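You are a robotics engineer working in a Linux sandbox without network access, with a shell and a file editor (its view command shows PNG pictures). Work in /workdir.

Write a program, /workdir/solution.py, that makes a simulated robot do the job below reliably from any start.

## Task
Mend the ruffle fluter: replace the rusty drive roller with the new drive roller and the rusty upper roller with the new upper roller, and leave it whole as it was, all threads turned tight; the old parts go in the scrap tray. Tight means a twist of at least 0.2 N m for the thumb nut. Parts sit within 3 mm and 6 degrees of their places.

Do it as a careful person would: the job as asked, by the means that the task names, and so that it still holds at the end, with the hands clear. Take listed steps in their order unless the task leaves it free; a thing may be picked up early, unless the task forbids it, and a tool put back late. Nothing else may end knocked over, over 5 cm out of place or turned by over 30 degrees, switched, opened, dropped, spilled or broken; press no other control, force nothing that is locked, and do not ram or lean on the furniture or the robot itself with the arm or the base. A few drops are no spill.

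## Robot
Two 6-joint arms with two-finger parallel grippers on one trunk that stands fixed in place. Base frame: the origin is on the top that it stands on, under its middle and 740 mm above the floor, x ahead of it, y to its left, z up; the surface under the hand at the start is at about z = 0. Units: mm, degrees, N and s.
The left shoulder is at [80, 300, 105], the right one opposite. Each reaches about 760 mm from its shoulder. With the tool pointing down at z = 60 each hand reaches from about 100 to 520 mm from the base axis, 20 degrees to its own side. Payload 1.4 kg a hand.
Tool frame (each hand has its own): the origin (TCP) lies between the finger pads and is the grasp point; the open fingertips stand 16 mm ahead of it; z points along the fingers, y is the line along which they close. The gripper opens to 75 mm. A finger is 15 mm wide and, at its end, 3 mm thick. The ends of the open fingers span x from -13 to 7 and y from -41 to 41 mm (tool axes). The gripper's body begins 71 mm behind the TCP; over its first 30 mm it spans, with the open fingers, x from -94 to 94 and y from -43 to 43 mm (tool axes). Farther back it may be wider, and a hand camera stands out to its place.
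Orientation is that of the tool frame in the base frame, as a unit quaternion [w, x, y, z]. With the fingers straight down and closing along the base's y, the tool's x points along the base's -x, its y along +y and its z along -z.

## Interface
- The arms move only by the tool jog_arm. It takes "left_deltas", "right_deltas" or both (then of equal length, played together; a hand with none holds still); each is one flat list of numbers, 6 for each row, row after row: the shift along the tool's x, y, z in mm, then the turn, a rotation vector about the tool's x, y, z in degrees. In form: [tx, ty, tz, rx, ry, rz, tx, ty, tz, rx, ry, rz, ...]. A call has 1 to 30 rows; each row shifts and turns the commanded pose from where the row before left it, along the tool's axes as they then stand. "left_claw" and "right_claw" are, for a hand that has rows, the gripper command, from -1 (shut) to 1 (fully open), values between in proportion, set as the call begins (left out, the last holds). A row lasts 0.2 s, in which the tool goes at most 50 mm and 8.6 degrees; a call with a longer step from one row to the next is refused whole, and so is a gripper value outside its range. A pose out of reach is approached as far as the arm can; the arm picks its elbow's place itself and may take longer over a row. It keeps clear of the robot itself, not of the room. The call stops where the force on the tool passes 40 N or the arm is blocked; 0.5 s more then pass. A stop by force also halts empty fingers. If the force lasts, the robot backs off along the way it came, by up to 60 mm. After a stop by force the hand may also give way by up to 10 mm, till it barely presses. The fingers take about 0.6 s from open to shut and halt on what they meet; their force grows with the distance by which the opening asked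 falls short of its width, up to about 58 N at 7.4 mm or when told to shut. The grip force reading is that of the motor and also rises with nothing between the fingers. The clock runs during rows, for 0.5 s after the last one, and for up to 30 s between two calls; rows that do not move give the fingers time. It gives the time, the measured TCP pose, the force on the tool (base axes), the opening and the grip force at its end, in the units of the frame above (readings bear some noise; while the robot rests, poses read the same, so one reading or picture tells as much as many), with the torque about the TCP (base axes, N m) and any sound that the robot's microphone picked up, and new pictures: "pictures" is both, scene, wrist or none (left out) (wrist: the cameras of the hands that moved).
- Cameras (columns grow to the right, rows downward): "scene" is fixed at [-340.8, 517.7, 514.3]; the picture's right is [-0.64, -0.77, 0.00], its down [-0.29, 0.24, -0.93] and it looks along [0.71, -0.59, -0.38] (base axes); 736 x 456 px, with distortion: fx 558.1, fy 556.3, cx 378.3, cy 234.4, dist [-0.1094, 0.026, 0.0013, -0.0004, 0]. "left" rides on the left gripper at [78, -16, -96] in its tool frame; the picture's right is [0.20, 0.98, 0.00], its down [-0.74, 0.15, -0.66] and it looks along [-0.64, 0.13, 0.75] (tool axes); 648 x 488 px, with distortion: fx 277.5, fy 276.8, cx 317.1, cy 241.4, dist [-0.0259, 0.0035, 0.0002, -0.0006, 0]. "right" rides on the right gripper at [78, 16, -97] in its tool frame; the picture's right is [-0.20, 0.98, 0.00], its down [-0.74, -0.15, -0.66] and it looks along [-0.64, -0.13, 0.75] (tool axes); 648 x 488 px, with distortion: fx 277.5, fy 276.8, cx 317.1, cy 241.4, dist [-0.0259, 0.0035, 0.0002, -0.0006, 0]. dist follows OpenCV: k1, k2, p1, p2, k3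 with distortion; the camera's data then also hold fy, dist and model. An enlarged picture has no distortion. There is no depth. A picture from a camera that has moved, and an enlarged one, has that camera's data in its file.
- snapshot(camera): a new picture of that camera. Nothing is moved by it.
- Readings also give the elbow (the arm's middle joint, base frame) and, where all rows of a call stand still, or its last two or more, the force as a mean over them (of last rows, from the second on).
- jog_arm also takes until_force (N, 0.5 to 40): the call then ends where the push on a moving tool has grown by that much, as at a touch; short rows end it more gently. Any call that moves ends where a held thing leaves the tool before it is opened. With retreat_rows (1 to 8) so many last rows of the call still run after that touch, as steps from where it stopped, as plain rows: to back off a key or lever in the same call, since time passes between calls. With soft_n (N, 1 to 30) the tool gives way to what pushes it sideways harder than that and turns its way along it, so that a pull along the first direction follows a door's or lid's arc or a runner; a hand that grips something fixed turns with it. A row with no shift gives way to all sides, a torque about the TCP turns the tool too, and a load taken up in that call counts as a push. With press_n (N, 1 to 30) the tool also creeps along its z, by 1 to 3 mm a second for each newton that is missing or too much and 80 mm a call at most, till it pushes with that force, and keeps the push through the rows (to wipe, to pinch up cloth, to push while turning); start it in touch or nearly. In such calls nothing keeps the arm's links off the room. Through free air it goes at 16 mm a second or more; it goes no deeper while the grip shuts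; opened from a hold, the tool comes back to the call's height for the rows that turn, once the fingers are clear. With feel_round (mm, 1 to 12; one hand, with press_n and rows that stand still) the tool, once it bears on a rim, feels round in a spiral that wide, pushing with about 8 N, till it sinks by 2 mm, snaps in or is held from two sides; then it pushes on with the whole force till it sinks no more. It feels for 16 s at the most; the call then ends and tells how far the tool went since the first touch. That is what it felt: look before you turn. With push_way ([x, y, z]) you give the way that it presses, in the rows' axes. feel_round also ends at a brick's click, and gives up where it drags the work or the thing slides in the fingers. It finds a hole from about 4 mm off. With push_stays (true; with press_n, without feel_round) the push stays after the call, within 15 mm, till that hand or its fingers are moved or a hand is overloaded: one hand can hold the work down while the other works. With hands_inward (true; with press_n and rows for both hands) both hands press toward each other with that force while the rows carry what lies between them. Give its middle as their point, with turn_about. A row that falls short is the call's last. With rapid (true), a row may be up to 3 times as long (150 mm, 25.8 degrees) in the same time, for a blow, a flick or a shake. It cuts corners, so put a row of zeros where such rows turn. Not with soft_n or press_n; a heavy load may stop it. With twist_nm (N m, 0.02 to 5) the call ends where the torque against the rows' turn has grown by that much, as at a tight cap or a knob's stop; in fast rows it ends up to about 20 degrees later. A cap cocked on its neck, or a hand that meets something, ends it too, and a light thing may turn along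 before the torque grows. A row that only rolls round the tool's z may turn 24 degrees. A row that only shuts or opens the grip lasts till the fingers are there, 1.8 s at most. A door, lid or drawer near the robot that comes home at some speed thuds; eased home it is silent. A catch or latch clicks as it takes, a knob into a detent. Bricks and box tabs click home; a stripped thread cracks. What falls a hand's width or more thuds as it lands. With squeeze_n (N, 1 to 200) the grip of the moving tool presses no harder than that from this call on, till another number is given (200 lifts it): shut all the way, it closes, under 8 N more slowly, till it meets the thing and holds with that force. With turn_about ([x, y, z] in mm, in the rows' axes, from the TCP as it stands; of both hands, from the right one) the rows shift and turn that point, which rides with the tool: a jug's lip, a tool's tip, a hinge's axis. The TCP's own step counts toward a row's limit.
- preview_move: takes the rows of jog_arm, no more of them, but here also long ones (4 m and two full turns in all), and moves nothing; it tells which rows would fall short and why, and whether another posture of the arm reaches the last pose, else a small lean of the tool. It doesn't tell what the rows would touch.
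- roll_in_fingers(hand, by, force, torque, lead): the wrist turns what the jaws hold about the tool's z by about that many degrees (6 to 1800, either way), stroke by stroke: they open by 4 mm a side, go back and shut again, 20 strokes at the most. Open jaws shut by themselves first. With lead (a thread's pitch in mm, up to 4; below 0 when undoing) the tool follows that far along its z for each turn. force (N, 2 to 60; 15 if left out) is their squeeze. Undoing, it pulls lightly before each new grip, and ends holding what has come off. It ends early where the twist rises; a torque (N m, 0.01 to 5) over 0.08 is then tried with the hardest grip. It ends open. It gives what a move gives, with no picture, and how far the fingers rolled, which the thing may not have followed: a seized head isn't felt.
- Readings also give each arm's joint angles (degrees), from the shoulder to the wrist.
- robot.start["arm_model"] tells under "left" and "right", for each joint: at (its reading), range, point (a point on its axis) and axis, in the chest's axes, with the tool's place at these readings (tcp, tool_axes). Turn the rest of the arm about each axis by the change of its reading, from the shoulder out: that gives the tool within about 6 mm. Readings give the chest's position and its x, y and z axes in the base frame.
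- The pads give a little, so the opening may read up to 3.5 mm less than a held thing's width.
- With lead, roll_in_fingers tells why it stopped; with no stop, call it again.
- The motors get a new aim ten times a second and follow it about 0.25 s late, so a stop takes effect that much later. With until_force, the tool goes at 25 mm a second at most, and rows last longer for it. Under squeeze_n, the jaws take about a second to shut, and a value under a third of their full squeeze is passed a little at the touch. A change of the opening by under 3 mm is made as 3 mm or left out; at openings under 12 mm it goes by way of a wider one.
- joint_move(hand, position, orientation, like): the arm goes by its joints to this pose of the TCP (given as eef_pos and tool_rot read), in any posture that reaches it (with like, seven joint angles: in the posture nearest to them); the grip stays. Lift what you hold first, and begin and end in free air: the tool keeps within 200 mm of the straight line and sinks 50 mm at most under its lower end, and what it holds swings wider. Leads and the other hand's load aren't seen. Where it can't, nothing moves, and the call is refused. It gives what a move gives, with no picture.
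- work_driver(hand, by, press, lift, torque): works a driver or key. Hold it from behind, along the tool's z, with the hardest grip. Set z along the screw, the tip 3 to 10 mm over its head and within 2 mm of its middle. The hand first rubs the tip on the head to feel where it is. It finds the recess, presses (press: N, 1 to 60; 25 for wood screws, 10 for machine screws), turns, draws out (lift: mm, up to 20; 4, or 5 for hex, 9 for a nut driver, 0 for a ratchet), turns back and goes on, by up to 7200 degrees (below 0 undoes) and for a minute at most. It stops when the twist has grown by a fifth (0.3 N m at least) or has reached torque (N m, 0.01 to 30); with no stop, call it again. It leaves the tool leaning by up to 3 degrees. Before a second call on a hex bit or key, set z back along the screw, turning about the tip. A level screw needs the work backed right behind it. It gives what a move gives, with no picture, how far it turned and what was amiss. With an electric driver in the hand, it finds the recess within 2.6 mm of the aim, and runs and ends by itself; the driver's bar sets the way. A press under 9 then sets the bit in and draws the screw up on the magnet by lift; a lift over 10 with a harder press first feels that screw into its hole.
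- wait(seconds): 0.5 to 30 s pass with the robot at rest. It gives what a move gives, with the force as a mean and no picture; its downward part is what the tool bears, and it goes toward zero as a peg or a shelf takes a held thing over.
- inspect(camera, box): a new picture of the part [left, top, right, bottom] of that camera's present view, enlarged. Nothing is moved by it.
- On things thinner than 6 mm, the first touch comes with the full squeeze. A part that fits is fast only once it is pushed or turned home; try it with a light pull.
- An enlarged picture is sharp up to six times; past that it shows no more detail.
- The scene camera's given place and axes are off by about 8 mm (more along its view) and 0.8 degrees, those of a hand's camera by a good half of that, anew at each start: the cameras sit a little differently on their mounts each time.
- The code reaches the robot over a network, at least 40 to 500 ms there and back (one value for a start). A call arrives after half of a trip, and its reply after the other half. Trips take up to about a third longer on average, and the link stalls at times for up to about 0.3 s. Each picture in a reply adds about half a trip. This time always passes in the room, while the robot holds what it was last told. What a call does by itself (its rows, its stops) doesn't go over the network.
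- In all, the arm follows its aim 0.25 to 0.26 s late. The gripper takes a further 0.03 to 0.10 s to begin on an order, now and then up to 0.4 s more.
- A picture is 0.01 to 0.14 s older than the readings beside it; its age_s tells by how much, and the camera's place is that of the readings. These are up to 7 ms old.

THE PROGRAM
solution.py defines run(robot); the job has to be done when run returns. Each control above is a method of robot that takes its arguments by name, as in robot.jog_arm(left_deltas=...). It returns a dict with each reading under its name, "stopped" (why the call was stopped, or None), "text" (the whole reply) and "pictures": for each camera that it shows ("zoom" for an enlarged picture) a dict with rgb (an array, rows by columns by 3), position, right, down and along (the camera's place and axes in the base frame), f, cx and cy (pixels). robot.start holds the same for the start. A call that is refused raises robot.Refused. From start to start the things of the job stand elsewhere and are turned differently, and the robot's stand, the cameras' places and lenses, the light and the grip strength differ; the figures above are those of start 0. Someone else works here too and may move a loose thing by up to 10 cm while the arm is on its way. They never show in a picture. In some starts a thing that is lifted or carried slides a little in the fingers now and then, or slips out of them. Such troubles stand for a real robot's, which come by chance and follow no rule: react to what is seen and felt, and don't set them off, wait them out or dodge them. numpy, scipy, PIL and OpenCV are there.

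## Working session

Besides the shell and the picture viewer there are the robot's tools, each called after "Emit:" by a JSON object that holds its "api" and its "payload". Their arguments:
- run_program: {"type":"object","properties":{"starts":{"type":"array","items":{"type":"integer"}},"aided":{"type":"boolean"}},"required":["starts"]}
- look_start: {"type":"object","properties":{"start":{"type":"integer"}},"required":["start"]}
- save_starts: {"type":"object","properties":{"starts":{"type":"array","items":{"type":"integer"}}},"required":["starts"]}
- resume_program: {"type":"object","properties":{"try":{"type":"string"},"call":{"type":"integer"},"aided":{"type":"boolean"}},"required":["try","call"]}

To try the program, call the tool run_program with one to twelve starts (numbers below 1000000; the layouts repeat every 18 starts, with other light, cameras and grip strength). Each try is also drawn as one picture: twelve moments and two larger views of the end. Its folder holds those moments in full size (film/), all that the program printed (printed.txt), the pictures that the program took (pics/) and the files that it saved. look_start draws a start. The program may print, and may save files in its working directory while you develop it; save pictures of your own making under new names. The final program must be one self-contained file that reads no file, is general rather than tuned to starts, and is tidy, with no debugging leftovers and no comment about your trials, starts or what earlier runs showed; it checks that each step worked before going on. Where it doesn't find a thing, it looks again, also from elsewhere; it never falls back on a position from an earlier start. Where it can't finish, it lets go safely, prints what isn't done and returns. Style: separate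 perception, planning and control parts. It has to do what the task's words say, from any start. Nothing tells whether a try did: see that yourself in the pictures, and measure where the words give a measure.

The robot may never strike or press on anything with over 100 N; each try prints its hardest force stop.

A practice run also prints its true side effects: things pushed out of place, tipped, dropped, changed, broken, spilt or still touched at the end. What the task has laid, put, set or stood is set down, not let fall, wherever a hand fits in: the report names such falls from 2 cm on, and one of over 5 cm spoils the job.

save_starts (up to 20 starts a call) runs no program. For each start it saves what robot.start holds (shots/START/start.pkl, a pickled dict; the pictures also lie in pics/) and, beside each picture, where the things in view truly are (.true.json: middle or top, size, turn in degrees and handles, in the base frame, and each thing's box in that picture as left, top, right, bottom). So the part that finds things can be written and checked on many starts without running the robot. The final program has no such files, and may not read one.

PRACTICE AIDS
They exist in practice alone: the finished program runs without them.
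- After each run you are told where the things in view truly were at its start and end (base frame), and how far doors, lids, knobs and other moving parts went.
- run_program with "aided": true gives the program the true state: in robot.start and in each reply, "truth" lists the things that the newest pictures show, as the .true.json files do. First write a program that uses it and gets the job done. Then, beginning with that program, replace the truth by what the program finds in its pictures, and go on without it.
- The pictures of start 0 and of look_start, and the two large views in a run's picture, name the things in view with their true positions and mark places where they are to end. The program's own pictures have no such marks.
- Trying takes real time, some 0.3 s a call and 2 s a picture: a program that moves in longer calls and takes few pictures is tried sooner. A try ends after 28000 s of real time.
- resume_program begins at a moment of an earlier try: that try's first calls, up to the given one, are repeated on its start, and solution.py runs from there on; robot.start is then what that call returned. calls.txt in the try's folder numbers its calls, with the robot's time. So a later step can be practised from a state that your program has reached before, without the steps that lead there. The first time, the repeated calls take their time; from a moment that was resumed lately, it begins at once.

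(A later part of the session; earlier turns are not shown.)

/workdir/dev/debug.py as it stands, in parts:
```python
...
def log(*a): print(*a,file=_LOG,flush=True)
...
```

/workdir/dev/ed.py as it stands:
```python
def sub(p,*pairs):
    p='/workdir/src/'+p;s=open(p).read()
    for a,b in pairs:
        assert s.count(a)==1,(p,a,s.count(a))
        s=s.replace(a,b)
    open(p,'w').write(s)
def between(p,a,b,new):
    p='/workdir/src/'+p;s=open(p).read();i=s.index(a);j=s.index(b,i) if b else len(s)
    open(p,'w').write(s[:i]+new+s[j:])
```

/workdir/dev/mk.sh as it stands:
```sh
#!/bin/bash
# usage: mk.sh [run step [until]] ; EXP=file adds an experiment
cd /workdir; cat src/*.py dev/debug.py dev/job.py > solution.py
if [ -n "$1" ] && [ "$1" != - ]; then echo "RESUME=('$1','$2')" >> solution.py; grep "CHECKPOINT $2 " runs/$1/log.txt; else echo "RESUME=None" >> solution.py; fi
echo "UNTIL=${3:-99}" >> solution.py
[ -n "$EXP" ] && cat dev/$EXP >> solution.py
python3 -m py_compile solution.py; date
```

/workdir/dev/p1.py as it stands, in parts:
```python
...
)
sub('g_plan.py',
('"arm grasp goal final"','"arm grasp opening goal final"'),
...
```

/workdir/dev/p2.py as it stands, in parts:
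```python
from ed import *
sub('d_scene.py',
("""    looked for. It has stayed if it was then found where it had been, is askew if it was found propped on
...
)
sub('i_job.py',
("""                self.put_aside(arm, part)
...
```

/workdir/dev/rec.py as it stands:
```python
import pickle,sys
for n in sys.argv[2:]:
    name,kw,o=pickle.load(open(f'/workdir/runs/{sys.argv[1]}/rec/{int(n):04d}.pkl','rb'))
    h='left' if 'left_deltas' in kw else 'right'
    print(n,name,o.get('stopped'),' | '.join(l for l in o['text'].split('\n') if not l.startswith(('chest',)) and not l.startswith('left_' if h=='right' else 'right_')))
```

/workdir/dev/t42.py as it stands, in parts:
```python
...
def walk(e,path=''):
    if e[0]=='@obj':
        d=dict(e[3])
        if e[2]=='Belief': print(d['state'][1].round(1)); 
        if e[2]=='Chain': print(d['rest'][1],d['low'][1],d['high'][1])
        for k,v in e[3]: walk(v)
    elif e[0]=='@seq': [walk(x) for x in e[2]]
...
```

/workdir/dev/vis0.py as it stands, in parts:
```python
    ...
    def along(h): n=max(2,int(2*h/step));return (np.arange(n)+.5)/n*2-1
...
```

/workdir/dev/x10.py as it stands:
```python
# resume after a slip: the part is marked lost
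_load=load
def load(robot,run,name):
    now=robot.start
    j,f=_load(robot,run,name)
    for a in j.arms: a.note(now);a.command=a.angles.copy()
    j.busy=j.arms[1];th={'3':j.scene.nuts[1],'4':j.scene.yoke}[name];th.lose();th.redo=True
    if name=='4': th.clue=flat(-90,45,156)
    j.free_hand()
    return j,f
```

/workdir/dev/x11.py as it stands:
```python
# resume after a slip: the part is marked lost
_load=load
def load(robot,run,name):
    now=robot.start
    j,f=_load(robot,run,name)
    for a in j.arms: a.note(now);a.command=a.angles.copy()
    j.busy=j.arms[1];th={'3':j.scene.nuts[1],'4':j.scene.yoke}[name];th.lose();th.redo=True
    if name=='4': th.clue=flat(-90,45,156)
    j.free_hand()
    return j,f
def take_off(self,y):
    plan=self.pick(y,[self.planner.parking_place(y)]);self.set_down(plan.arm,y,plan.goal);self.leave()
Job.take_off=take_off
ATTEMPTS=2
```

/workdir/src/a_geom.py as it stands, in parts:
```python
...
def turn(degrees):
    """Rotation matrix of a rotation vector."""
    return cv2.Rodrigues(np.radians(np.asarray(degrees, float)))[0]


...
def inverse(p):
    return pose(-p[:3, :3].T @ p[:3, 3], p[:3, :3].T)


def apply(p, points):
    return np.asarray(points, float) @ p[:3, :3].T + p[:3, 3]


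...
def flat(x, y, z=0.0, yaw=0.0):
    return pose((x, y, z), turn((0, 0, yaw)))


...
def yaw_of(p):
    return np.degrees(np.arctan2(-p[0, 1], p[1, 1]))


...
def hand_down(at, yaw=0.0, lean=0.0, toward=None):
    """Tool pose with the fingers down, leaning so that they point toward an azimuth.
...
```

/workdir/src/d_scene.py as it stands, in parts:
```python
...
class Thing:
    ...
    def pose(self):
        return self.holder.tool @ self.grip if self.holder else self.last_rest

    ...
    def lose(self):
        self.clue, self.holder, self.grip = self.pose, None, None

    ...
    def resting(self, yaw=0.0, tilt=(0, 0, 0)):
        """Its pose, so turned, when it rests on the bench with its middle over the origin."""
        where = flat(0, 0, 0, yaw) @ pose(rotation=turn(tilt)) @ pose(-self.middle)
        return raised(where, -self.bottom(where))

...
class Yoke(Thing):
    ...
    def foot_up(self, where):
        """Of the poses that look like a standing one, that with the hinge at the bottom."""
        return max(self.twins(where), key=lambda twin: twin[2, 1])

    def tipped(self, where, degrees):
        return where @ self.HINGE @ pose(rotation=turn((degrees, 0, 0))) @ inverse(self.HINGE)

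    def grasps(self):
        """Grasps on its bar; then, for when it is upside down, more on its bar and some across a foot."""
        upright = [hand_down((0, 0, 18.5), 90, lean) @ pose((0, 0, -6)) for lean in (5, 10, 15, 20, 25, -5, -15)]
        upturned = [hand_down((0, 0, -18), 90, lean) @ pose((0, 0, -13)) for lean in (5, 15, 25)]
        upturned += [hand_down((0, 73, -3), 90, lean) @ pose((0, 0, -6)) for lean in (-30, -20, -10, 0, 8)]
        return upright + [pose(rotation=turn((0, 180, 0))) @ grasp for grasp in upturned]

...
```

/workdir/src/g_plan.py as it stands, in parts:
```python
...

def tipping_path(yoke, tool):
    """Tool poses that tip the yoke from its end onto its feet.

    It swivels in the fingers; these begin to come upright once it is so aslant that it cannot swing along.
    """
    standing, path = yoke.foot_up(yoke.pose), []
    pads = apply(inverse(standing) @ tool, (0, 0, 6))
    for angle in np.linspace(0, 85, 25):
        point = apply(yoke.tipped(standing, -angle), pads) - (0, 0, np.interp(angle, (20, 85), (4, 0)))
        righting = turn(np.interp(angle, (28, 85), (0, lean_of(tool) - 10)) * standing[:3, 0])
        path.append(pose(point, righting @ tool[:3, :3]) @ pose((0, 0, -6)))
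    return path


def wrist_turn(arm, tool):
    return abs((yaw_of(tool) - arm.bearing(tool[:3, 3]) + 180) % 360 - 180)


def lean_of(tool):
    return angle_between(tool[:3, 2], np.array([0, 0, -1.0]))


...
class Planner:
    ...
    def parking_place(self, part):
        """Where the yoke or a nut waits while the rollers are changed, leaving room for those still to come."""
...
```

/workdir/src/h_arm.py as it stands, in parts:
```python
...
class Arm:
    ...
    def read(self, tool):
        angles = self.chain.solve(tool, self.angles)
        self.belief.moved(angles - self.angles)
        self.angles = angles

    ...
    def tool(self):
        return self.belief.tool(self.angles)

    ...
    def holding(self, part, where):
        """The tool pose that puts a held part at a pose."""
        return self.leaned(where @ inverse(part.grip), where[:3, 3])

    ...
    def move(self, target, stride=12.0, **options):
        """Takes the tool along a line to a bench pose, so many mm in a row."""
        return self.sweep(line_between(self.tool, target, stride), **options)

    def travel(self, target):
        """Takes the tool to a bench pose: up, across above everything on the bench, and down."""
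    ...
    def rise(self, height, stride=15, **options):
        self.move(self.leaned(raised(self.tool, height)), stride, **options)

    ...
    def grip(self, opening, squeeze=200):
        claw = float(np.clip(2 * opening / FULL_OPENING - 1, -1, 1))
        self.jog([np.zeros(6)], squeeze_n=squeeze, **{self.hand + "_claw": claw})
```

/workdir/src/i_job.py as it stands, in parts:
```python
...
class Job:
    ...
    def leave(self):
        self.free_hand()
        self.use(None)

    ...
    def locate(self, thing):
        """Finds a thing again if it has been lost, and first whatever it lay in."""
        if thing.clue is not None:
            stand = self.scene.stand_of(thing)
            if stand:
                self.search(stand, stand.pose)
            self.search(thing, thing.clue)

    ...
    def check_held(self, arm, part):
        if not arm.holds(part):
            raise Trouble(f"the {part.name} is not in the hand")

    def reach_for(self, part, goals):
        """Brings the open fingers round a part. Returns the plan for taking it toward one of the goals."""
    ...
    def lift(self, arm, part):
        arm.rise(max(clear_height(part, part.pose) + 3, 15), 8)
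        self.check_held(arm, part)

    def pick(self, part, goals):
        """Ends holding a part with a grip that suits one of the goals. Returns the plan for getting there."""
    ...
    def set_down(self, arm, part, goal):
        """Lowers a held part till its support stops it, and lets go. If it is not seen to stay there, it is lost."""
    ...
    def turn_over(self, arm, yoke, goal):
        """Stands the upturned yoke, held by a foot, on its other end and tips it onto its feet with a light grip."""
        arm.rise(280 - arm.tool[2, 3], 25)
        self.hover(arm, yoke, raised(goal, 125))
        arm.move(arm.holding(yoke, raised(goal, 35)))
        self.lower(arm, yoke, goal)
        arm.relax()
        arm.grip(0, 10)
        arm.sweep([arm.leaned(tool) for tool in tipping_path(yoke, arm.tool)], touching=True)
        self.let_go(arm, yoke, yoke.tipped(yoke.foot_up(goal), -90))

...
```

```bash
cd /workdir; grep -v '^  fit' runs/041_start108/log.txt | grep -A9 -m1 'turn_over' | sed -E "s/\{'(left|right)_deltas': //; s/jog_arm //" | cut -c1-170;  python3 dev/rec.py 041_start108 305 306 | cut -c1-700; grep -A3 '#306' runs/041_start108/log.txt | cut -c1-200
```

```text
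>>> turn_over left yoke [-120.0, -35.0, 85.0, 0.0, 127.3, -127.3]
  #258 t535.2 (10, [-67.3, 11.2, -217.7, -4.0, -31.2, 2.3])} -> p[178.5, -129.9, 286.2] F[-1.5, 4.7, -4.2] M[-0.17, 0.0, 0.04] op59.7 g57.9  
  #259 t536.4 (1, [-6.3, 2.0, -4.8, -0.4, -2.6, -0.0])} -> p[180.3, -133.8, 280.5] F[1.9, -6.7, 3.6] M[0.04, 0.08, 0.03] op59.7 g57.8  
  RESID 3.4 n10 [-0.1 -2.   3.4 -1.5 -0.   0.3]
!! turn_over the left arm was held up call 259
>> free_hand
  #260 t537.3 (1, [1.7, -0.8, 10.4, 0.5, 1.8, -0.3])} -> p[181.8, -136.8, 282.0] F[-2.1, 3.8, -4.3] M[-0.16, -0.04, 0.04] op59.7 g57.8  
>>> put_aside left yoke
>>>> lift left yoke
  #261 t541.0 (2, [-13.9, 1.7, -14.5, -0.7, -4.9, 0.7])} -> p[182.1, -141.3, 289.0] F[2.7, -7.0, 3.7] M[0.06, 0.07, -0.01] op59.7 g58.0  
305 jog_arm None time_s: 619.1 | left_eef_pos: [185.9, -134.2, 169.4] | left_tool_rot: [-0.483, -0.494, -0.496, 0.526] | left_contact_force: [-1.8, 2.3, -0.5] | left_mean force: [-0.92, 1.01, -1.05] | left_ft_torque: [0.0, -0.03, 0.01] | left_opening: 59.4 | left_gripper_force: 14.7 | left_joint angles: [63.3, 2.3, 0.0, 140.9, -54.4, 61.0, 3.1] | left_elbow: [74.0, 273.0, 369.0] | left joints allow a turn about the tool's z of: [120.0, -110.0]
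306 jog_arm stopped in row 20 (left hand): the held thing left the tool; the commanded pose is now the measured one time_s: 625.7 | left_eef_pos: [194.8, -5.2, 86.7] | left_tool_rot: [0.248, 0.655, 0.666, -0.256] | left_contact_force: [0.9, -0.5, 0.2] | left_ft_torque: [0.01, -0.01, 0.02] | left_opening: 31.7 | left_gripper_force: 0.1 | left_joint angles: [59.1, -9.4, 0.0, 128.4, 23.7, 69.8, -23.1] | left_elbow: [48.1, 320.1, 366.0] | left joints allow a turn about the tool's z of: [90.0, -150.0] | stopped in row 20 (left hand): the held thing left the tool; the commanded pose is now the measured one
  #306 t625.7 jog_arm {'left_deltas': (25, [132.0, 5.3, -62.0, -4.6, 80.1, -1.6])} -> p[194.8, -5.2, 86.7] F[0.9, -0.5, 0.2] M[0.01, -0.01, 0.02] op31.7 g0.1 stopped in row 20 (left hand): the held th
>>>> let_go left yoke [-120.0, 50.0, 0.0, 0.0, 0.0, 0.0]
  #307 t626.6 jog_arm {'left_deltas': (1, [0.0, 0.0, 0.0, 0.0, 0.0, 0.0])} -> p[193.7, -5.6, 86.5] F[0.4, 1.4, 0.5] M[0.02, -0.01, -0.04] op16.8 g0.1  
  #308 t627.7 jog_arm {'squeeze_n': 200, 'left_claw': -0.07200000000000006, 'left_deltas': (1, [0.0, 0.0, 0.0, 0.0, 0.0, 0.0])} -> p[193.9, -5.5, 86.5] F[-0.2, -1.1, 0.5] M[-0.02, 0.04, -0.03] op34.6 
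```

```bash
cd /workdir/dev; cat > e1.py <<'EOF'
from ed import *
between('g_plan.py','def tipping_path(','def wrist_turn(','''def tipping_path(yoke, tool):
    """Tool poses that tip the yoke from its end onto its feet.

    It swivels in the fingers; these begin to come upright once it is so aslant that it cannot swing along.
    """
    standing, path = yoke.foot_up(yoke.pose), []
    pads = apply(inverse(standing), tool[:3, 3])
    for angle in np.linspace(0, 84, 25):
        point = apply(yoke.tipped(standing, -angle), pads) - (0, 0, np.interp(angle, (20, 84), (4, 0)))
        righting = turn(np.interp(angle, (28, 84), (0, lean_of(tool) - 10)) * standing[:3, 0])
        path.append(pose(point, righting @ tool[:3, :3]))
    return path


''')
sub('i_job.py',('arm.grip(0, 10)','arm.grip(0, 15)'),('arm.rise(280 - arm.tool[2, 3], 25)','arm.rise(280 - arm.tool[2, 3], 25, touching=True)'))
sub('d_scene.py',('hand_down((0, 73, -3), 90, lean) @ pose((0, 0, -6)) for','hand_down((0, 73, -3), 90, lean) for'))
EOF
PYTHONPATH=. python3 e1.py; python3 t56.py; cat x10.py > x11.py; cat >> x11.py <<'EOF'
ATTEMPTS=2;_once=[1]
def take_off(self,y):
    if _once:
        _once.pop();self.locate(y);g0=Yoke.grasps;Yoke.grasps=lambda s:g0(s)[7:10]
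        try: plan=self.reach_for(y,[flat(-120,30,0,-10)@y.resting(0,(0,180,0))])
        finally: Yoke.grasps=g0
        arm=plan.arm;arm.grip(0);y.holder,y.grip=arm,inverse(plan.grasp);self.check_held(arm,y);self.lift(arm,y);self.set_down(arm,y,plan.goal);y.lose()
    plan=self.pick(y,[self.planner.parking_place(y)]);self.set_down(plan.arm,y,plan.goal);self.leave()
Job.take_off=take_off
EOF
cd ..; EXP=x11.py dev/mk.sh 036_start108 4 4
```

```text
0 [-168.0, 94.0] 11 [1, ('l', 90, -90, 10, -2)] 2
1 [-109.0, 135.0] 10 [1, 1, ('l', 90, -90, 9, 23)] 6
4 [-139.0, -60.0] -12 [1, 1, ('r', 90, 90, 9, 23)] 5
5 [-160.0, -79.0] 13 [1, 1, ('r', 80, 90, 10, 15)] 4
6 [-160.0, 32.0] 0 [1, ('l', 80, -90, 4, 22)] 1
7 [-69.0, -32.0] -35 [1, ('l', 80, -90, 9, 12)] 1
10 [-105.0, -47.0] -77 [-0.5, 1, ('l', 80, -90, 9, 14)] 6
16 [-143.0, -60.0] -30 [0.2, 1, 1, ('r', 70, 90, 2, 11)] 7
CHECKPOINT 4 call 233
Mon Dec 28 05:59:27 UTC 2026
```

Emit:
{"api": "resume_program", "payload": {"try": "036_start108", "call": 244, "aided": true}}

```text
start 108: the program ran to its end; ended at 711 s after 119 calls; force stops 0; side effects: none; picture: runs/042_start108/film.png
truly, at the start (base frame, mm): new drive roller middle [200.0, 175.0, 35.0], turned 168.0 degrees; new upper roller middle [280.0, 168.0, 35.0], turned 168.0 degrees; fluter yoke middle [310.0, -100.0, 101.0], turned -90.0 degrees; thumb nut middle [289.0, -26.0, 112.0], turned -90.0 degrees; thumb nut middle [331.0, -174.0, 112.0], turned -90.0 degrees; rusty drive roller middle [310.0, -110.0, 52.0], turned 179.0 degrees; rusty upper roller middle [310.0, -100.0, 80.0], turned -177.0 degrees; scrap tray top [310.0, -390.0, 4.0], turned -90.0 degrees; scrap tray middle [310.0, -390.0, 15.0], turned -90.0 degrees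; roller cradle middle [240.0, 177.0, 19.0], turned -102.0 degrees; fabric remnant middle [345.0, 510.0, 15.0], turned -88.0 degrees; leaflet middle [579.0, -70.0, 133.0], turned -83.0 degrees; fabric remnant middle [625.0, 510.0, 15.0], turned -91.0 degrees; notions box middle [80.0, 572.0, 60.0], turned 0.0 degrees; fabric remnant middle [345.0, -710.0, 15.0], turned -93.0 degrees
truly, at the end (base frame, mm): new drive roller middle [200.0, 176.0, 35.0], turned 168.0 degrees; new upper roller middle [280.0, 168.0, 35.0], turned 168.0 degrees; fluter yoke middle [191.0, -50.0, 12.0], turned 90.0 degrees; thumb nut middle [134.0, 76.0, 17.0], turned -153.0 degrees; thumb nut middle [211.0, -181.0, 17.0], turned -46.0 degrees; rusty drive roller middle [310.0, -110.0, 52.0], turned 179.0 degrees; rusty upper roller middle [310.0, -100.0, 80.0], turned -177.0 degrees; scrap tray top [310.0, -390.0, 4.0], turned -90.0 degrees; scrap tray middle [310.0, -390.0, 15.0], turned -90.0 degrees; fabric remnant middle [345.0, 510.0, 15.0], turned -88.0 degrees; roller cradle middle [240.0, 177.0, 19.0], turned -102.0 degrees; notions box middle [80.0, 572.0, 60.0], turned 0.0 degrees; fabric remnant middle [345.0, -710.0, 15.0], turned -93.0 degrees; fabric remnant middle [625.0, 510.0, 15.0], turned -91.0 degrees; notions box middle [80.0, -772.0, 60.0], turned -180.0 degrees; leaflet middle [579.0, -70.0, 133.0], turned -83.0 degrees
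The fluter is mended and the rusty rollers are in the scrap tray.
```

```bash
cd /workdir; grep -v '^  fit\|RESID' runs/042_start108/log.txt | grep '= s\|turn_over\|!!\|(25, .*g[0-9.]*[1-9]\|let_go\|squeeze_n.: 15\|transfer' | sed -E "s/\{'(left|right)_deltas': //; s/jog_arm //" | cut -c1-175 | head -30
```

```text
  = sight yoke [-136.6, 44.5, 12.1] [-137.1, 44.2, 24.1, -13.1, 177.2, 1.5]  err[-0.6, 0.5, 0.1] tilt180 
  = transfer (right,[-0.0, -1.1, 5.0, -3.9, -3.9, -89.9],36,[-120.0, 30.0, 24.0, 15.7, 179.3, -0.0],True)
  = spot yoke True [-137.5, 44.2, 25.0, -13.2, 177.0, 0.5]  err[-1.0, 0.3, 1.0] tilt180 
  = spot yoke True [-138.1, 44.0, 24.3, -13.3, 174.0, 0.8]  err[-0.9, 0.2, 0.3] tilt180 
>>> let_go right yoke [-120.0, 30.0, 24.0, 15.7, 179.3, -0.0]
  = spot yoke True [-120.2, 28.7, 24.1, 15.8, 179.2, 0.0]  
  = sight yoke [-118.8, 30.4, 11.0] [-119.4, 30.3, 23.0, 15.9, 176.8, 1.2]  
  = transfer (right,[0.0, 73.0, 3.0, -6.3, -6.3, -89.8],75.0,[-120.0, 50.0, 24.0, -0.0, 180.0, -0.0],False)
  = spot yoke True [-118.7, 31.2, 24.2, 16.3, 178.6, 0.6]  
  = spot yoke True [-118.6, 31.6, 23.8, 16.0, 178.9, 1.3]  
>>>> let_go right yoke [-120.0, 50.0, 24.0, -0.0, 180.0, -0.0]
  = spot yoke True [-120.4, 48.0, 24.1, 0.3, 180.0, 0.1]  err[-0.4, 0.1, 0.1] tilt180 
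  = sight yoke [-120.5, 48.1, 12.4] [-120.5, 48.1, 24.2, -0.1, -180.0, -0.5]  err[-0.5, 0.1, 0.2] tilt180 
  = transfer (left,[-0.0, -73.0, 3.0, 0.0, 0.0, 90.0],75.0,[-120.0, -35.0, 85.0, 0.0, 127.3, -127.3],True)
  = spot yoke True [-121.2, 46.0, 24.1, -0.1, 180.0, 0.5]  err[-1.2, -2.0, 0.1] tilt180 
  = spot yoke True [-122.0, 46.0, 24.1, -0.1, 179.9, 0.4]  err[-2.0, -2.0, 0.1] tilt180 
>>> turn_over left yoke [-120.0, -35.0, 85.0, 0.0, 127.3, -127.3]
  #312 t622.7 {'squeeze_n': 15, 'left_claw': -1.0, 'left_deltas': (1, [0.0, 0.0, 0.0, 0.0, 0.0, 0.0])} -> p[187.9, -135.0, 168.3] F[-2.3, 1.3, -0.2] M[0.02, 0.01, 0.06] op59.4
  #313 t629.0 (25, [139.0, 10.6, -57.9, -7.0, 80.1, -1.7])} -> p[198.2, -5.8, 63.6] F[-0.6, 3.0, 0.9] M[-0.09, 0.02, -0.05] op41.2 g0.1 stopped in row 22 (left hand): the held
>>>> let_go left yoke [-120.0, 50.0, 0.0, 0.0, -0.0, 0.0]
  #317 t638.0 (25, [210.1, 373.3, -154.5, -31.4, 28.1, -87.8])} -> p[267.1, 396.6, 180.5] F[-0.1, -1.2, -1.3] M[-0.03, -0.11, 0.0] op47.2 g0.2  
  = sight yoke [-122.8, 31.4, 12.5] [-120.0, 50.0, 0.0, 0.0, -0.0, 0.0]  err[2.0, 19.0, 0.0] tilt0 
  = sight yoke [-123.0, 31.4, 12.5] [-122.9, 31.5, 0.2, 0.2, 0.0, -6.0]  err[-0.9, 0.4, 0.2] tilt0 
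  = transfer (right,[0.0, -0.5, 24.5, -124.7, 124.7, 5.4],36,[-120.0, 50.0, 0.0, 0.0, 0.0, 0.0],True)
  = spot yoke True [-123.0, 31.5, 0.3, 0.3, -0.0, -6.0]  err[-1.0, 0.4, 0.3] tilt0 
  = spot yoke True [-122.8, 31.7, 0.2, 0.3, -0.1, -5.8]  err[-0.8, 0.6, 0.2] tilt0 
>>> let_go right yoke [-120.0, 50.0, 0.0, 0.0, 0.0, 0.0]
  = spot yoke True [-120.3, 48.4, 0.0, 0.1, -0.0, 0.1]  err[-1.3, -1.7, 0.0] tilt0 
  #352 t710.7 (25, [190.4, -340.7, -52.8, 8.6, 1.9, 89.9])} -> p[276.5, -396.8, 178.2] F[0.7, 0.6, 0.4] M[0.0, -0.01, 0.02] op38.3 g0.1  
```

```bash
cd /workdir/dev; cat > e1.py <<'EOF'
from ed import *
sub('d_scene.py',('hand_down((0, 73, -3), 90, lean) for','hand_down((0, 67, -3), 90, lean) for'))
sub('g_plan.py',('''    standing, path = yoke.foot_up(yoke.pose), []
    pads = apply(inverse(standing), tool[:3, 3])
''','''    standing, pads, path = yoke.foot_up(yoke.pose), pose((-6, 0, 0)), []
    pinched = (inverse(standing) @ tool @ pads)[:3, 3]
'''),('yoke.tipped(standing, -angle), pads)','yoke.tipped(standing, -angle), pinched)'),
('path.append(pose(point, righting @ tool[:3, :3]))','path.append(pose(point, righting @ tool[:3, :3]) @ inverse(pads))'))
EOF
PYTHONPATH=. python3 e1.py; sed -i 's/_once=\[1\]/_once=[]/' x11.py; cd ..; EXP=x11.py dev/mk.sh 036_start108 4 4
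```

```text
CHECKPOINT 4 call 233
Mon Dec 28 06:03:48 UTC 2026
```

Emit:
{"api": "resume_program", "payload": {"try": "036_start108", "call": 244, "aided": true}}

```text
start 108: the program ran to its end; ended at 617 s after 70 calls; force stops 0; side effects: none; picture: runs/043_start108/film.png
truly, at the start (base frame, mm): new drive roller middle [200.0, 175.0, 35.0], turned 168.0 degrees; new upper roller middle [280.0, 168.0, 35.0], turned 168.0 degrees; fluter yoke middle [310.0, -100.0, 101.0], turned -90.0 degrees; thumb nut middle [289.0, -26.0, 112.0], turned -90.0 degrees; thumb nut middle [331.0, -174.0, 112.0], turned -90.0 degrees; rusty drive roller middle [310.0, -110.0, 52.0], turned 179.0 degrees; rusty upper roller middle [310.0, -100.0, 80.0], turned -177.0 degrees; scrap tray top [310.0, -390.0, 4.0], turned -90.0 degrees; scrap tray middle [310.0, -390.0, 15.0], turned -90.0 degrees; roller cradle middle [240.0, 177.0, 19.0], turned -102.0 degrees; fabric remnant middle [345.0, 510.0, 15.0], turned -88.0 degrees; leaflet middle [579.0, -70.0, 133.0], turned -83.0 degrees; fabric remnant middle [625.0, 510.0, 15.0], turned -91.0 degrees; notions box middle [80.0, 572.0, 60.0], turned 0.0 degrees; fabric remnant middle [345.0, -710.0, 15.0], turned -93.0 degrees
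truly, at the end (base frame, mm): new drive roller middle [200.0, 176.0, 35.0], turned 168.0 degrees; new upper roller middle [280.0, 168.0, 35.0], turned 168.0 degrees; fluter yoke middle [192.0, -51.0, 12.0], turned 90.0 degrees; thumb nut middle [134.0, 76.0, 17.0], turned -153.0 degrees; thumb nut middle [211.0, -181.0, 17.0], turned -46.0 degrees; rusty drive roller middle [310.0, -110.0, 52.0], turned 179.0 degrees; rusty upper roller middle [310.0, -100.0, 80.0], turned -177.0 degrees; scrap tray top [310.0, -390.0, 4.0], turned -90.0 degrees; scrap tray middle [310.0, -390.0, 15.0], turned -90.0 degrees; fabric remnant middle [345.0, 510.0, 15.0], turned -88.0 degrees; roller cradle middle [240.0, 177.0, 19.0], turned -102.0 degrees; notions box middle [80.0, 572.0, 60.0], turned 0.0 degrees; fabric remnant middle [345.0, -710.0, 15.0], turned -93.0 degrees; fabric remnant middle [625.0, 510.0, 15.0], turned -91.0 degrees; notions box middle [80.0, -772.0, 60.0], turned -180.0 degrees
The fluter is mended and the rusty rollers are in the scrap tray.
```

```bash
cd /workdir; grep -v '^  fit\|RESID' runs/043_start108/log.txt | awk '/turn_over/{f=1} f' | grep '= s\|turn_over\|!!\|(25, .*g[0-9.]*[1-9]\|let_go\|squeeze_n.: 15\|transfer' | sed -E "s/\{'(left|right)_deltas': //; s/jog_arm //" | cut -c1-175 | head -9
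```

```text
>>> turn_over left yoke [-120.0, -35.0, 85.0, -0.0, -127.3, 127.3]
  #266 t547.8 {'squeeze_n': 15, 'left_claw': -1.0, 'left_deltas': (1, [0.0, 0.0, 0.0, 0.0, 0.0, 0.0])} -> p[187.5, -119.9, 161.9] F[-1.0, 0.8, 0.1] M[0.04, -0.01, -0.01] op60.
>>>> let_go left yoke [-120.0, 50.0, 0.0, -0.0, 0.0, 0.0]
  = sight yoke [-135.0, 23.5, 11.8] [-120.0, 50.0, 0.0, -0.0, 0.0, 0.0]  err[15.0, 28.0, 0.0] tilt0 
  = sight yoke [-135.4, 22.2, 12.5] [-135.3, 22.3, 0.2, 0.3, -0.0, -17.2]  err[-0.3, 0.2, 0.2] tilt0 
  = transfer (right,[0.0, -0.5, 24.5, -124.7, 124.7, 5.4],36,[-120.0, 50.0, 0.0, 0.0, 0.0, 0.0],True)
  = spot yoke True [-135.0, 22.0, 0.2, 0.3, -0.1, -17.2]  err[-0.0, -0.1, 0.2] tilt0 
  = spot yoke True [-134.6, 22.0, 0.2, 0.4, -0.1, -17.2]  err[0.4, -0.1, 0.2] tilt0 
>>> let_go right yoke [-120.0, 50.0, 0.0, 0.0, 0.0, 0.0]
```

```bash
cd /workdir; grep  '#26[3-9]' runs/043_start108/log.txt | sed -E "s/\{'(left|right)_deltas': //; s/jog_arm //" | cut -c1-215
```

```text
  #263 t544.2 (3, [11.7, 0.7, -1.1, -0.1, -0.0, -0.6])} -> p[186.7, -119.3, 161.7] F[-0.2, 0.4, 2.5] M[0.12, 0.07, -0.04] op59.4 g58.4  
  #264 t545.5 (3, [7.3, 0.8, -0.7, -0.1, -0.0, -0.3])} -> p[187.8, -119.7, 161.0] F[-0.8, 0.4, 3.2] M[0.15, 0.13, 0.01] op59.4 g57.4  
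  #265 t546.4 (1, [-14.4, -1.6, 5.2, 0.8, -2.0, 1.1])} -> p[187.3, -120.0, 161.8] F[-0.3, 1.2, -0.8] M[0.02, 0.01, 0.04] op59.4 g58.2  
  #266 t547.8 {'squeeze_n': 15, 'left_claw': -1.0, 'left_deltas': (1, [0.0, 0.0, 0.0, 0.0, 0.0, 0.0])} -> p[187.5, -119.9, 161.9] F[-1.0, 0.8, 0.1] M[0.04, -0.01, -0.01] op60.1 g19.4  
  #267 t555.2 (25, [146.3, 0.2, -56.6, -4.3, 85.8, -2.5])} -> p[193.7, 11.2, 40.5] F[0.4, -0.9, -0.1] M[0.07, -0.01, -0.06] op38.0 g0.0 stopped in row 22 (left hand): the held thing left the tool; the commanded pose
  #268 t556.1 (1, [0.0, 0.0, 0.0, 0.0, 0.0, 0.0])} -> p[193.6, 11.1, 40.4] F[-0.6, 1.6, -1.1] M[0.04, 0.04, -0.01] op24.4 g0.1  
  #269 t557.2 {'squeeze_n': 200, 'left_claw': 0.1306666666666667, 'left_deltas': (1, [0.0, 0.0, 0.0, 0.0, 0.0, 0.0])} -> p[193.9, 11.3, 40.4] F[0.3, 0.0, 0.2] M[-0.01, 0.0, -0.01] op42.6 g0.0  
```

```bash
cd /workdir; cp -r src src_v8; EXP=x10.py dev/mk.sh 036_start100 3
```

```text
CHECKPOINT 3 call 138
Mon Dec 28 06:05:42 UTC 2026
```

Emit:
{"api": "resume_program", "payload": {"try": "036_start100", "call": 214, "aided": true}}

```text
start 100: the program ran to its end; ended at 1352 s after 458 calls; force stops 0; side effects: none; picture: runs/044_start100/film.png
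truly, at the start (base frame, mm): new drive roller middle [274.0, 308.0, 35.0], turned 180.0 degrees; new upper roller middle [354.0, 317.0, 35.0], turned 180.0 degrees; fluter yoke middle [260.0, 50.0, 101.0], turned -90.0 degrees; thumb nut middle [239.0, 124.0, 112.0], turned -90.0 degrees; thumb nut middle [281.0, -24.0, 112.0], turned -90.0 degrees; rusty drive roller middle [260.0, 40.0, 52.0], turned 179.0 degrees; rusty upper roller middle [260.0, 50.0, 80.0], turned -177.0 degrees; scrap tray top [260.0, -240.0, 4.0], turned -90.0 degrees; roller cradle middle [313.0, 317.0, 19.0], turned -90.0 degrees; scrap tray middle [260.0, -240.0, 15.0], turned -90.0 degrees; leaflet middle [551.0, 125.0, 133.0], turned -95.0 degrees; fabric remnant middle [295.0, -560.0, 15.0], turned -93.0 degrees; fabric remnant middle [575.0, -560.0, 15.0], turned -87.0 degrees; fabric remnant middle [295.0, 660.0, 15.0], turned -88.0 degrees; fabric remnant middle [575.0, 660.0, 15.0], turned -91.0 degrees
truly, at the end (base frame, mm): new drive roller middle [260.0, 41.0, 52.0], turned -180.0 degrees; new upper roller middle [260.0, 51.0, 80.0], turned 0.0 degrees; fluter yoke middle [261.0, 50.0, 101.0], turned -90.0 degrees; thumb nut middle [239.0, 124.0, 112.0], turned -140.0 degrees; thumb nut middle [281.0, -24.0, 112.0], turned -117.0 degrees; rusty drive roller middle [236.0, -236.0, 22.0], turned 173.0 degrees; rusty upper roller middle [292.0, -253.0, 18.0], turned 164.0 degrees; scrap tray top [260.0, -240.0, 4.0], turned -90.0 degrees; roller cradle middle [312.0, 317.0, 19.0], turned -90.0 degrees; fabric remnant middle [295.0, -560.0, 15.0], turned -93.0 degrees; scrap tray middle [260.0, -240.0, 15.0], turned -90.0 degrees; fabric remnant middle [295.0, 660.0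, 15.0], turned -88.0 degrees; notions box middle [30.0, -622.0, 60.0], turned -180.0 degrees; fabric remnant middle [575.0, -560.0, 15.0], turned -87.0 degrees; leaflet middle [551.0, 125.0, 133.0], turned -95.0 degrees; notions box middle [30.0, 722.0, 60.0], turned 0.0 degrees
The fluter is mended and the rusty rollers are in the scrap tray.
```

```bash
cd /workdir; grep '!!\|^>> \|transfer\|= sight' runs/044_start100/log.txt | cut -c1-150 | head -60
```

```text
>> take_off_nut right thumb nut
  = sight right thumb nut None [21.0, -74.0, 95.0, 0.0, 0.0, 0.0]  err[170.0, 106.0, 95.0] tilt0 
  = sight right thumb nut [-149.3, -181.6, 16.9] [-149.3, -181.6, -0.0, -0.0, 0.0, -79.6]  err[-0.3, -1.6, -0.0] tilt0 
>> take_off yoke
  = transfer (left,[0.0, 1.0, 24.4, 122.0, 122.0, -10.7],36,[-90.0, -20.0, 0.0, 0.0, 0.0, 0.0],True)
>> scrap rusty upper roller
  = transfer (right,[-0.0, -1.0, 5.9, -122.0, 122.0, 10.7],48,[30.5, -300.7, 18.6, -0.1, 0.2, -15.1],True)
>> scrap rusty drive roller
  = transfer (right,[-0.0, -1.0, 5.9, -122.0, 122.0, 10.7],48,[-29.0, -278.1, 22.0, -3.6, 0.5, -15.1],True)
>> clear_frame
>> fit new drive roller
  = transfer (left,[-0.0, 1.0, 5.9, 122.0, 122.0, -10.7],48,[0.0, 0.0, 52.0, 0.0, 0.0, 0.0],True)
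>> fit new upper roller
  = transfer (left,[-0.0, -1.0, 5.9, -122.0, 122.0, 10.7],48,[0.0, 0.0, 80.0, -0.0, -0.0, 180.0],True)
>> fit_yoke
  = transfer (left,[0.0, 1.6, 24.3, 119.3, 119.3, -15.7],36,[0.0, 0.0, 89.0, 0.0, -0.0, 0.0],True)
>> screw_on left thumb nut
  = transfer (left,[-0.1, 0.1, 40.5, 45.8, 171.1, -1.2],45.5,[-21.0, 74.0, 95.0, -0.0, 0.0, -15.0],True)
>> screw_on right thumb nut
  = transfer (right,[0.6, -0.4, 40.5, -172.1, 46.1, 9.0],45.5,[21.0, -74.0, 95.0, 0.0, -0.0, -105.0],True)
>> check
  = sight scrap tray [-0.5, -292.6, 14.9] [-0.4, -292.9, 0.0, 0.1, -0.0, 0.4]  err[-0.4, -2.9, 0.0] tilt0 
  = sight rusty upper roller [33.5, -305.4, 18.9] [33.6, -304.9, 18.2, 0.0, -0.0, -15.5]  err[1.6, -1.9, 0.2] tilt90 
  = sight scrap tray [-0.5, -293.0, 14.9] [-0.6, -293.3, 0.0, 0.2, -0.1, 0.3]  err[-0.7, -3.3, 0.0] tilt0 
  = sight rusty drive roller [-24.6, -288.0, 22.5] [-22.3, -278.6, 21.4, -3.4, 0.4, -14.4]  err[-0.8, -2.1, 0.0] tilt87 
```

```bash
cd /workdir; ls runs | tail -3; cat > dev/x12.py <<'EOF'
# drop the right nut beside the rollers on the far side
_hover=Job.hover;_once=[1]
def hover(self,arm,part,where):
    if _once and part is self.scene.nuts[1]:
        _once.pop();log('!! INJECT drop by the rollers')
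        arm.travel(arm.holding(part,flat(31,-15,125,yaw_of(part.pose))));arm.move(arm.holding(part,flat(31,-15,75,yaw_of(part.pose))),8,touching=True)
        arm.grip(45);self.robot.wait(seconds=1.5);arm.rise(60);arm.grip(0)
    return _hover(self,arm,part,where)
Job.hover=hover
EOF
EXP=x12.py dev/mk.sh 036_start100 3 7
```

```text
042_start108
043_start108
044_start100
CHECKPOINT 3 call 138
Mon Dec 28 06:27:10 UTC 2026
```

Emit:
{"api": "resume_program", "payload": {"try": "036_start100", "call": 138, "aided": true}}

```text
start 100: the program ran to its end; ended at 806 s after 221 calls; force stops 0; side effects: none; picture: runs/045_start100/film.png
truly, at the start (base frame, mm): new drive roller middle [274.0, 308.0, 35.0], turned 180.0 degrees; new upper roller middle [354.0, 317.0, 35.0], turned 180.0 degrees; fluter yoke middle [260.0, 50.0, 101.0], turned -90.0 degrees; thumb nut middle [239.0, 124.0, 112.0], turned -90.0 degrees; thumb nut middle [281.0, -24.0, 112.0], turned -90.0 degrees; rusty drive roller middle [260.0, 40.0, 52.0], turned 179.0 degrees; rusty upper roller middle [260.0, 50.0, 80.0], turned -177.0 degrees; scrap tray top [260.0, -240.0, 4.0], turned -90.0 degrees; roller cradle middle [313.0, 317.0, 19.0], turned -90.0 degrees; scrap tray middle [260.0, -240.0, 15.0], turned -90.0 degrees; leaflet middle [551.0, 125.0, 133.0], turned -95.0 degrees; fabric remnant middle [295.0, -560.0, 15.0], turned -93.0 degrees; fabric remnant middle [575.0, -560.0, 15.0], turned -87.0 degrees; fabric remnant middle [295.0, 660.0, 15.0], turned -88.0 degrees; fabric remnant middle [575.0, 660.0, 15.0], turned -91.0 degrees
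truly, at the end (base frame, mm): new drive roller middle [274.0, 308.0, 35.0], turned 180.0 degrees; new upper roller middle [354.0, 317.0, 35.0], turned 180.0 degrees; fluter yoke middle [171.0, 29.0, 12.0], turned -90.0 degrees; thumb nut middle [167.0, 152.0, 17.0], turned -156.0 degrees; thumb nut middle [346.0, 50.0, 17.0], turned -127.0 degrees; rusty drive roller middle [226.0, -231.0, 22.0], turned -28.0 degrees; rusty upper roller middle [288.0, -250.0, 18.0], turned -16.0 degrees; scrap tray top [260.0, -240.0, 4.0], turned -90.0 degrees; scrap tray middle [260.0, -240.0, 15.0], turned -90.0 degrees; fabric remnant middle [295.0, -560.0, 15.0], turned -93.0 degrees; leaflet middle [551.0, 125.0, 133.0], turned -95.0 degrees; roller cradle middle [313.0, 317.0, 19.0], turned -90.0 degrees; notions box middle [30.0, -622.0, 60.0], turned -180.0 degrees; fabric remnant middle [575.0, -560.0, 15.0], turned -87.0 degrees
The fluter is mended and the rusty rollers are in the scrap tray.
```

```bash
cd /workdir; grep '!!\|^>> \|transfer\|= sight' runs/045_start100/log.txt | cut -c1-150 | head -40
```

```text
>> take_off_nut right thumb nut
  = transfer (right,[-0.5, -0.5, 40.5, -66.7, 161.1, 3.5],45.5,[-150.0, -180.0, 0.0, 0.0, 0.0, 30.0],True)
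!! INJECT drop by the rollers
!! check_held the right thumb nut is not in the hand call 223
>> free_hand
>> take_off_nut right thumb nut
  = sight right thumb nut None [21.0, -74.0, 100.8, -0.0, -0.0, -0.0]  err[-9.0, -60.0, 84.8] tilt0 
  = sight right thumb nut [11.6, -63.0, 117.9] [21.0, -74.0, 100.8, -0.0, -0.0, -0.0]  err[-9.0, -60.0, 84.8] tilt0 
  = sight right thumb nut None [21.0, -74.0, 100.8, -0.0, -0.0, -0.0]  err[-9.0, -60.0, 84.8] tilt0 
  = sight right thumb nut None [21.0, -74.0, 100.8, -0.0, -0.0, -0.0]  err[-9.0, -60.0, 84.8] tilt0 
  = sight right thumb nut None [21.0, -74.0, 100.8, -0.0, -0.0, -0.0]  err[-9.0, -60.0, 84.8] tilt0 
  = sight right thumb nut None [21.0, -74.0, 100.8, -0.0, -0.0, -0.0]  err[-9.0, -60.0, 84.8] tilt0 
  = sight right thumb nut None [21.0, -74.0, 100.8, -0.0, -0.0, -0.0]  err[-9.0, -60.0, 84.8] tilt0 
  = sight right thumb nut [27.6, -4.4, 32.1] [24.2, 4.2, 17.9, 19.1, 29.9, -69.8]  err[-2.3, 9.6, -0.9] tilt0 
>> take_off yoke
  = transfer (left,[0.0, 1.0, 24.4, 122.0, 122.0, -10.7],36,[-90.0, -20.0, 0.0, 0.0, 0.0, 0.0],True)
>> scrap rusty upper roller
  = transfer (right,[-0.0, -1.0, 5.9, -122.0, 122.0, 10.7],48,[30.5, -300.7, 18.6, -0.1, 0.2, -15.1],True)
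>> scrap rusty drive roller
  = transfer (right,[-0.0, -24.3, 10.7, -115.2, 115.2, 22.4],48,[-29.7, -277.2, 22.3, -3.7, 0.7, -15.2],True)
>> clear_frame
  = transfer (right,[0.1, -0.0, 40.5, -178.0, 23.4, 4.7],45.5,[-150.0, -180.0, 0.0, -0.0, -0.0, -90.0],True)
!! expect the right thumb nut is not where it was call 348
>> free_hand
>> clear_frame
  = sight right thumb nut [86.9, -0.3, 17.0] [86.9, -0.3, 34.0, -119.2, 134.8, -0.0]  err[0.9, -0.3, -0.0] tilt180 
```

```bash
cd /workdir; cat src/*.py > /tmp/final.py; python3 - <<'EOF'
import ast,re,collections
s=open('/tmp/final.py').read();t=ast.parse(s)
defs=[]
for n in ast.walk(t):
    if isinstance(n,(ast.FunctionDef,ast.ClassDef)): defs.append(n.name)
    if isinstance(n,(ast.Import,ast.ImportFrom)): defs+=[a.asname or a.name for a in n.names]
    if isinstance(n,ast.Name) and isinstance(n.ctx,ast.Store): defs.append(n.id)
    if isinstance(n,ast.Attribute) and isinstance(n.ctx,ast.Store): defs.append(n.attr)
use=collections.Counter()
for n in ast.walk(t):
    if isinstance(n,ast.Name) and isinstance(n.ctx,ast.Load): use[n.id]+=1
    if isinstance(n,ast.Attribute) and isinstance(n.ctx,ast.Load): use[n.attr]+=1
print('unused',sorted({d for d in defs if not use[d]}))
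for f in ast.walk(t):
    if isinstance(f,ast.FunctionDef):
        L={n.id for n in ast.walk(f) if isinstance(n,ast.Name) and isinstance(n.ctx,ast.Load)}
        u=[a.arg for a in f.args.args if a.arg not in L and a.arg!='self']+[n.id for n in ast.walk(f) if isinstance(n,ast.Name) and isinstance(n.ctx,ast.Store) and n.id not in L and n.id!='_']
        if u: print(f.name,u)
ls=s.split('\n');print(len(ls),[(i+1,len(l)) for i,l in enumerate(ls) if len(l)>120])
for i,l in enumerate(ls):
    if l.startswith(('# ====','def run')): print(i+1,[x=='' for x in ls[i-3:i]],l[60:])
EOF
```

```text
unused ['_', 'run']
width_at ['grasp']
2147 [(850, 121), (1308, 121), (1326, 124), (1388, 122), (1408, 122), (1659, 122)]
25 [False, True, True] ====== geometry
120 [False, True, True] ====== perception: what things look like
285 [False, False, True] ====== perception: finding them in pictures
613 [False, False, True] ====== perception: the things of the job
874 [False, True, True] ====== perception: where the hands are
974 [False, True, True] ====== perception: the camera on a wrist
1188 [False, False, True] ====== planning: grips, strokes and free places
1434 [True, True, True] ====== control: one arm
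1657 [False, True, True] ====== control: the job
2135 [False, True, True] 
```

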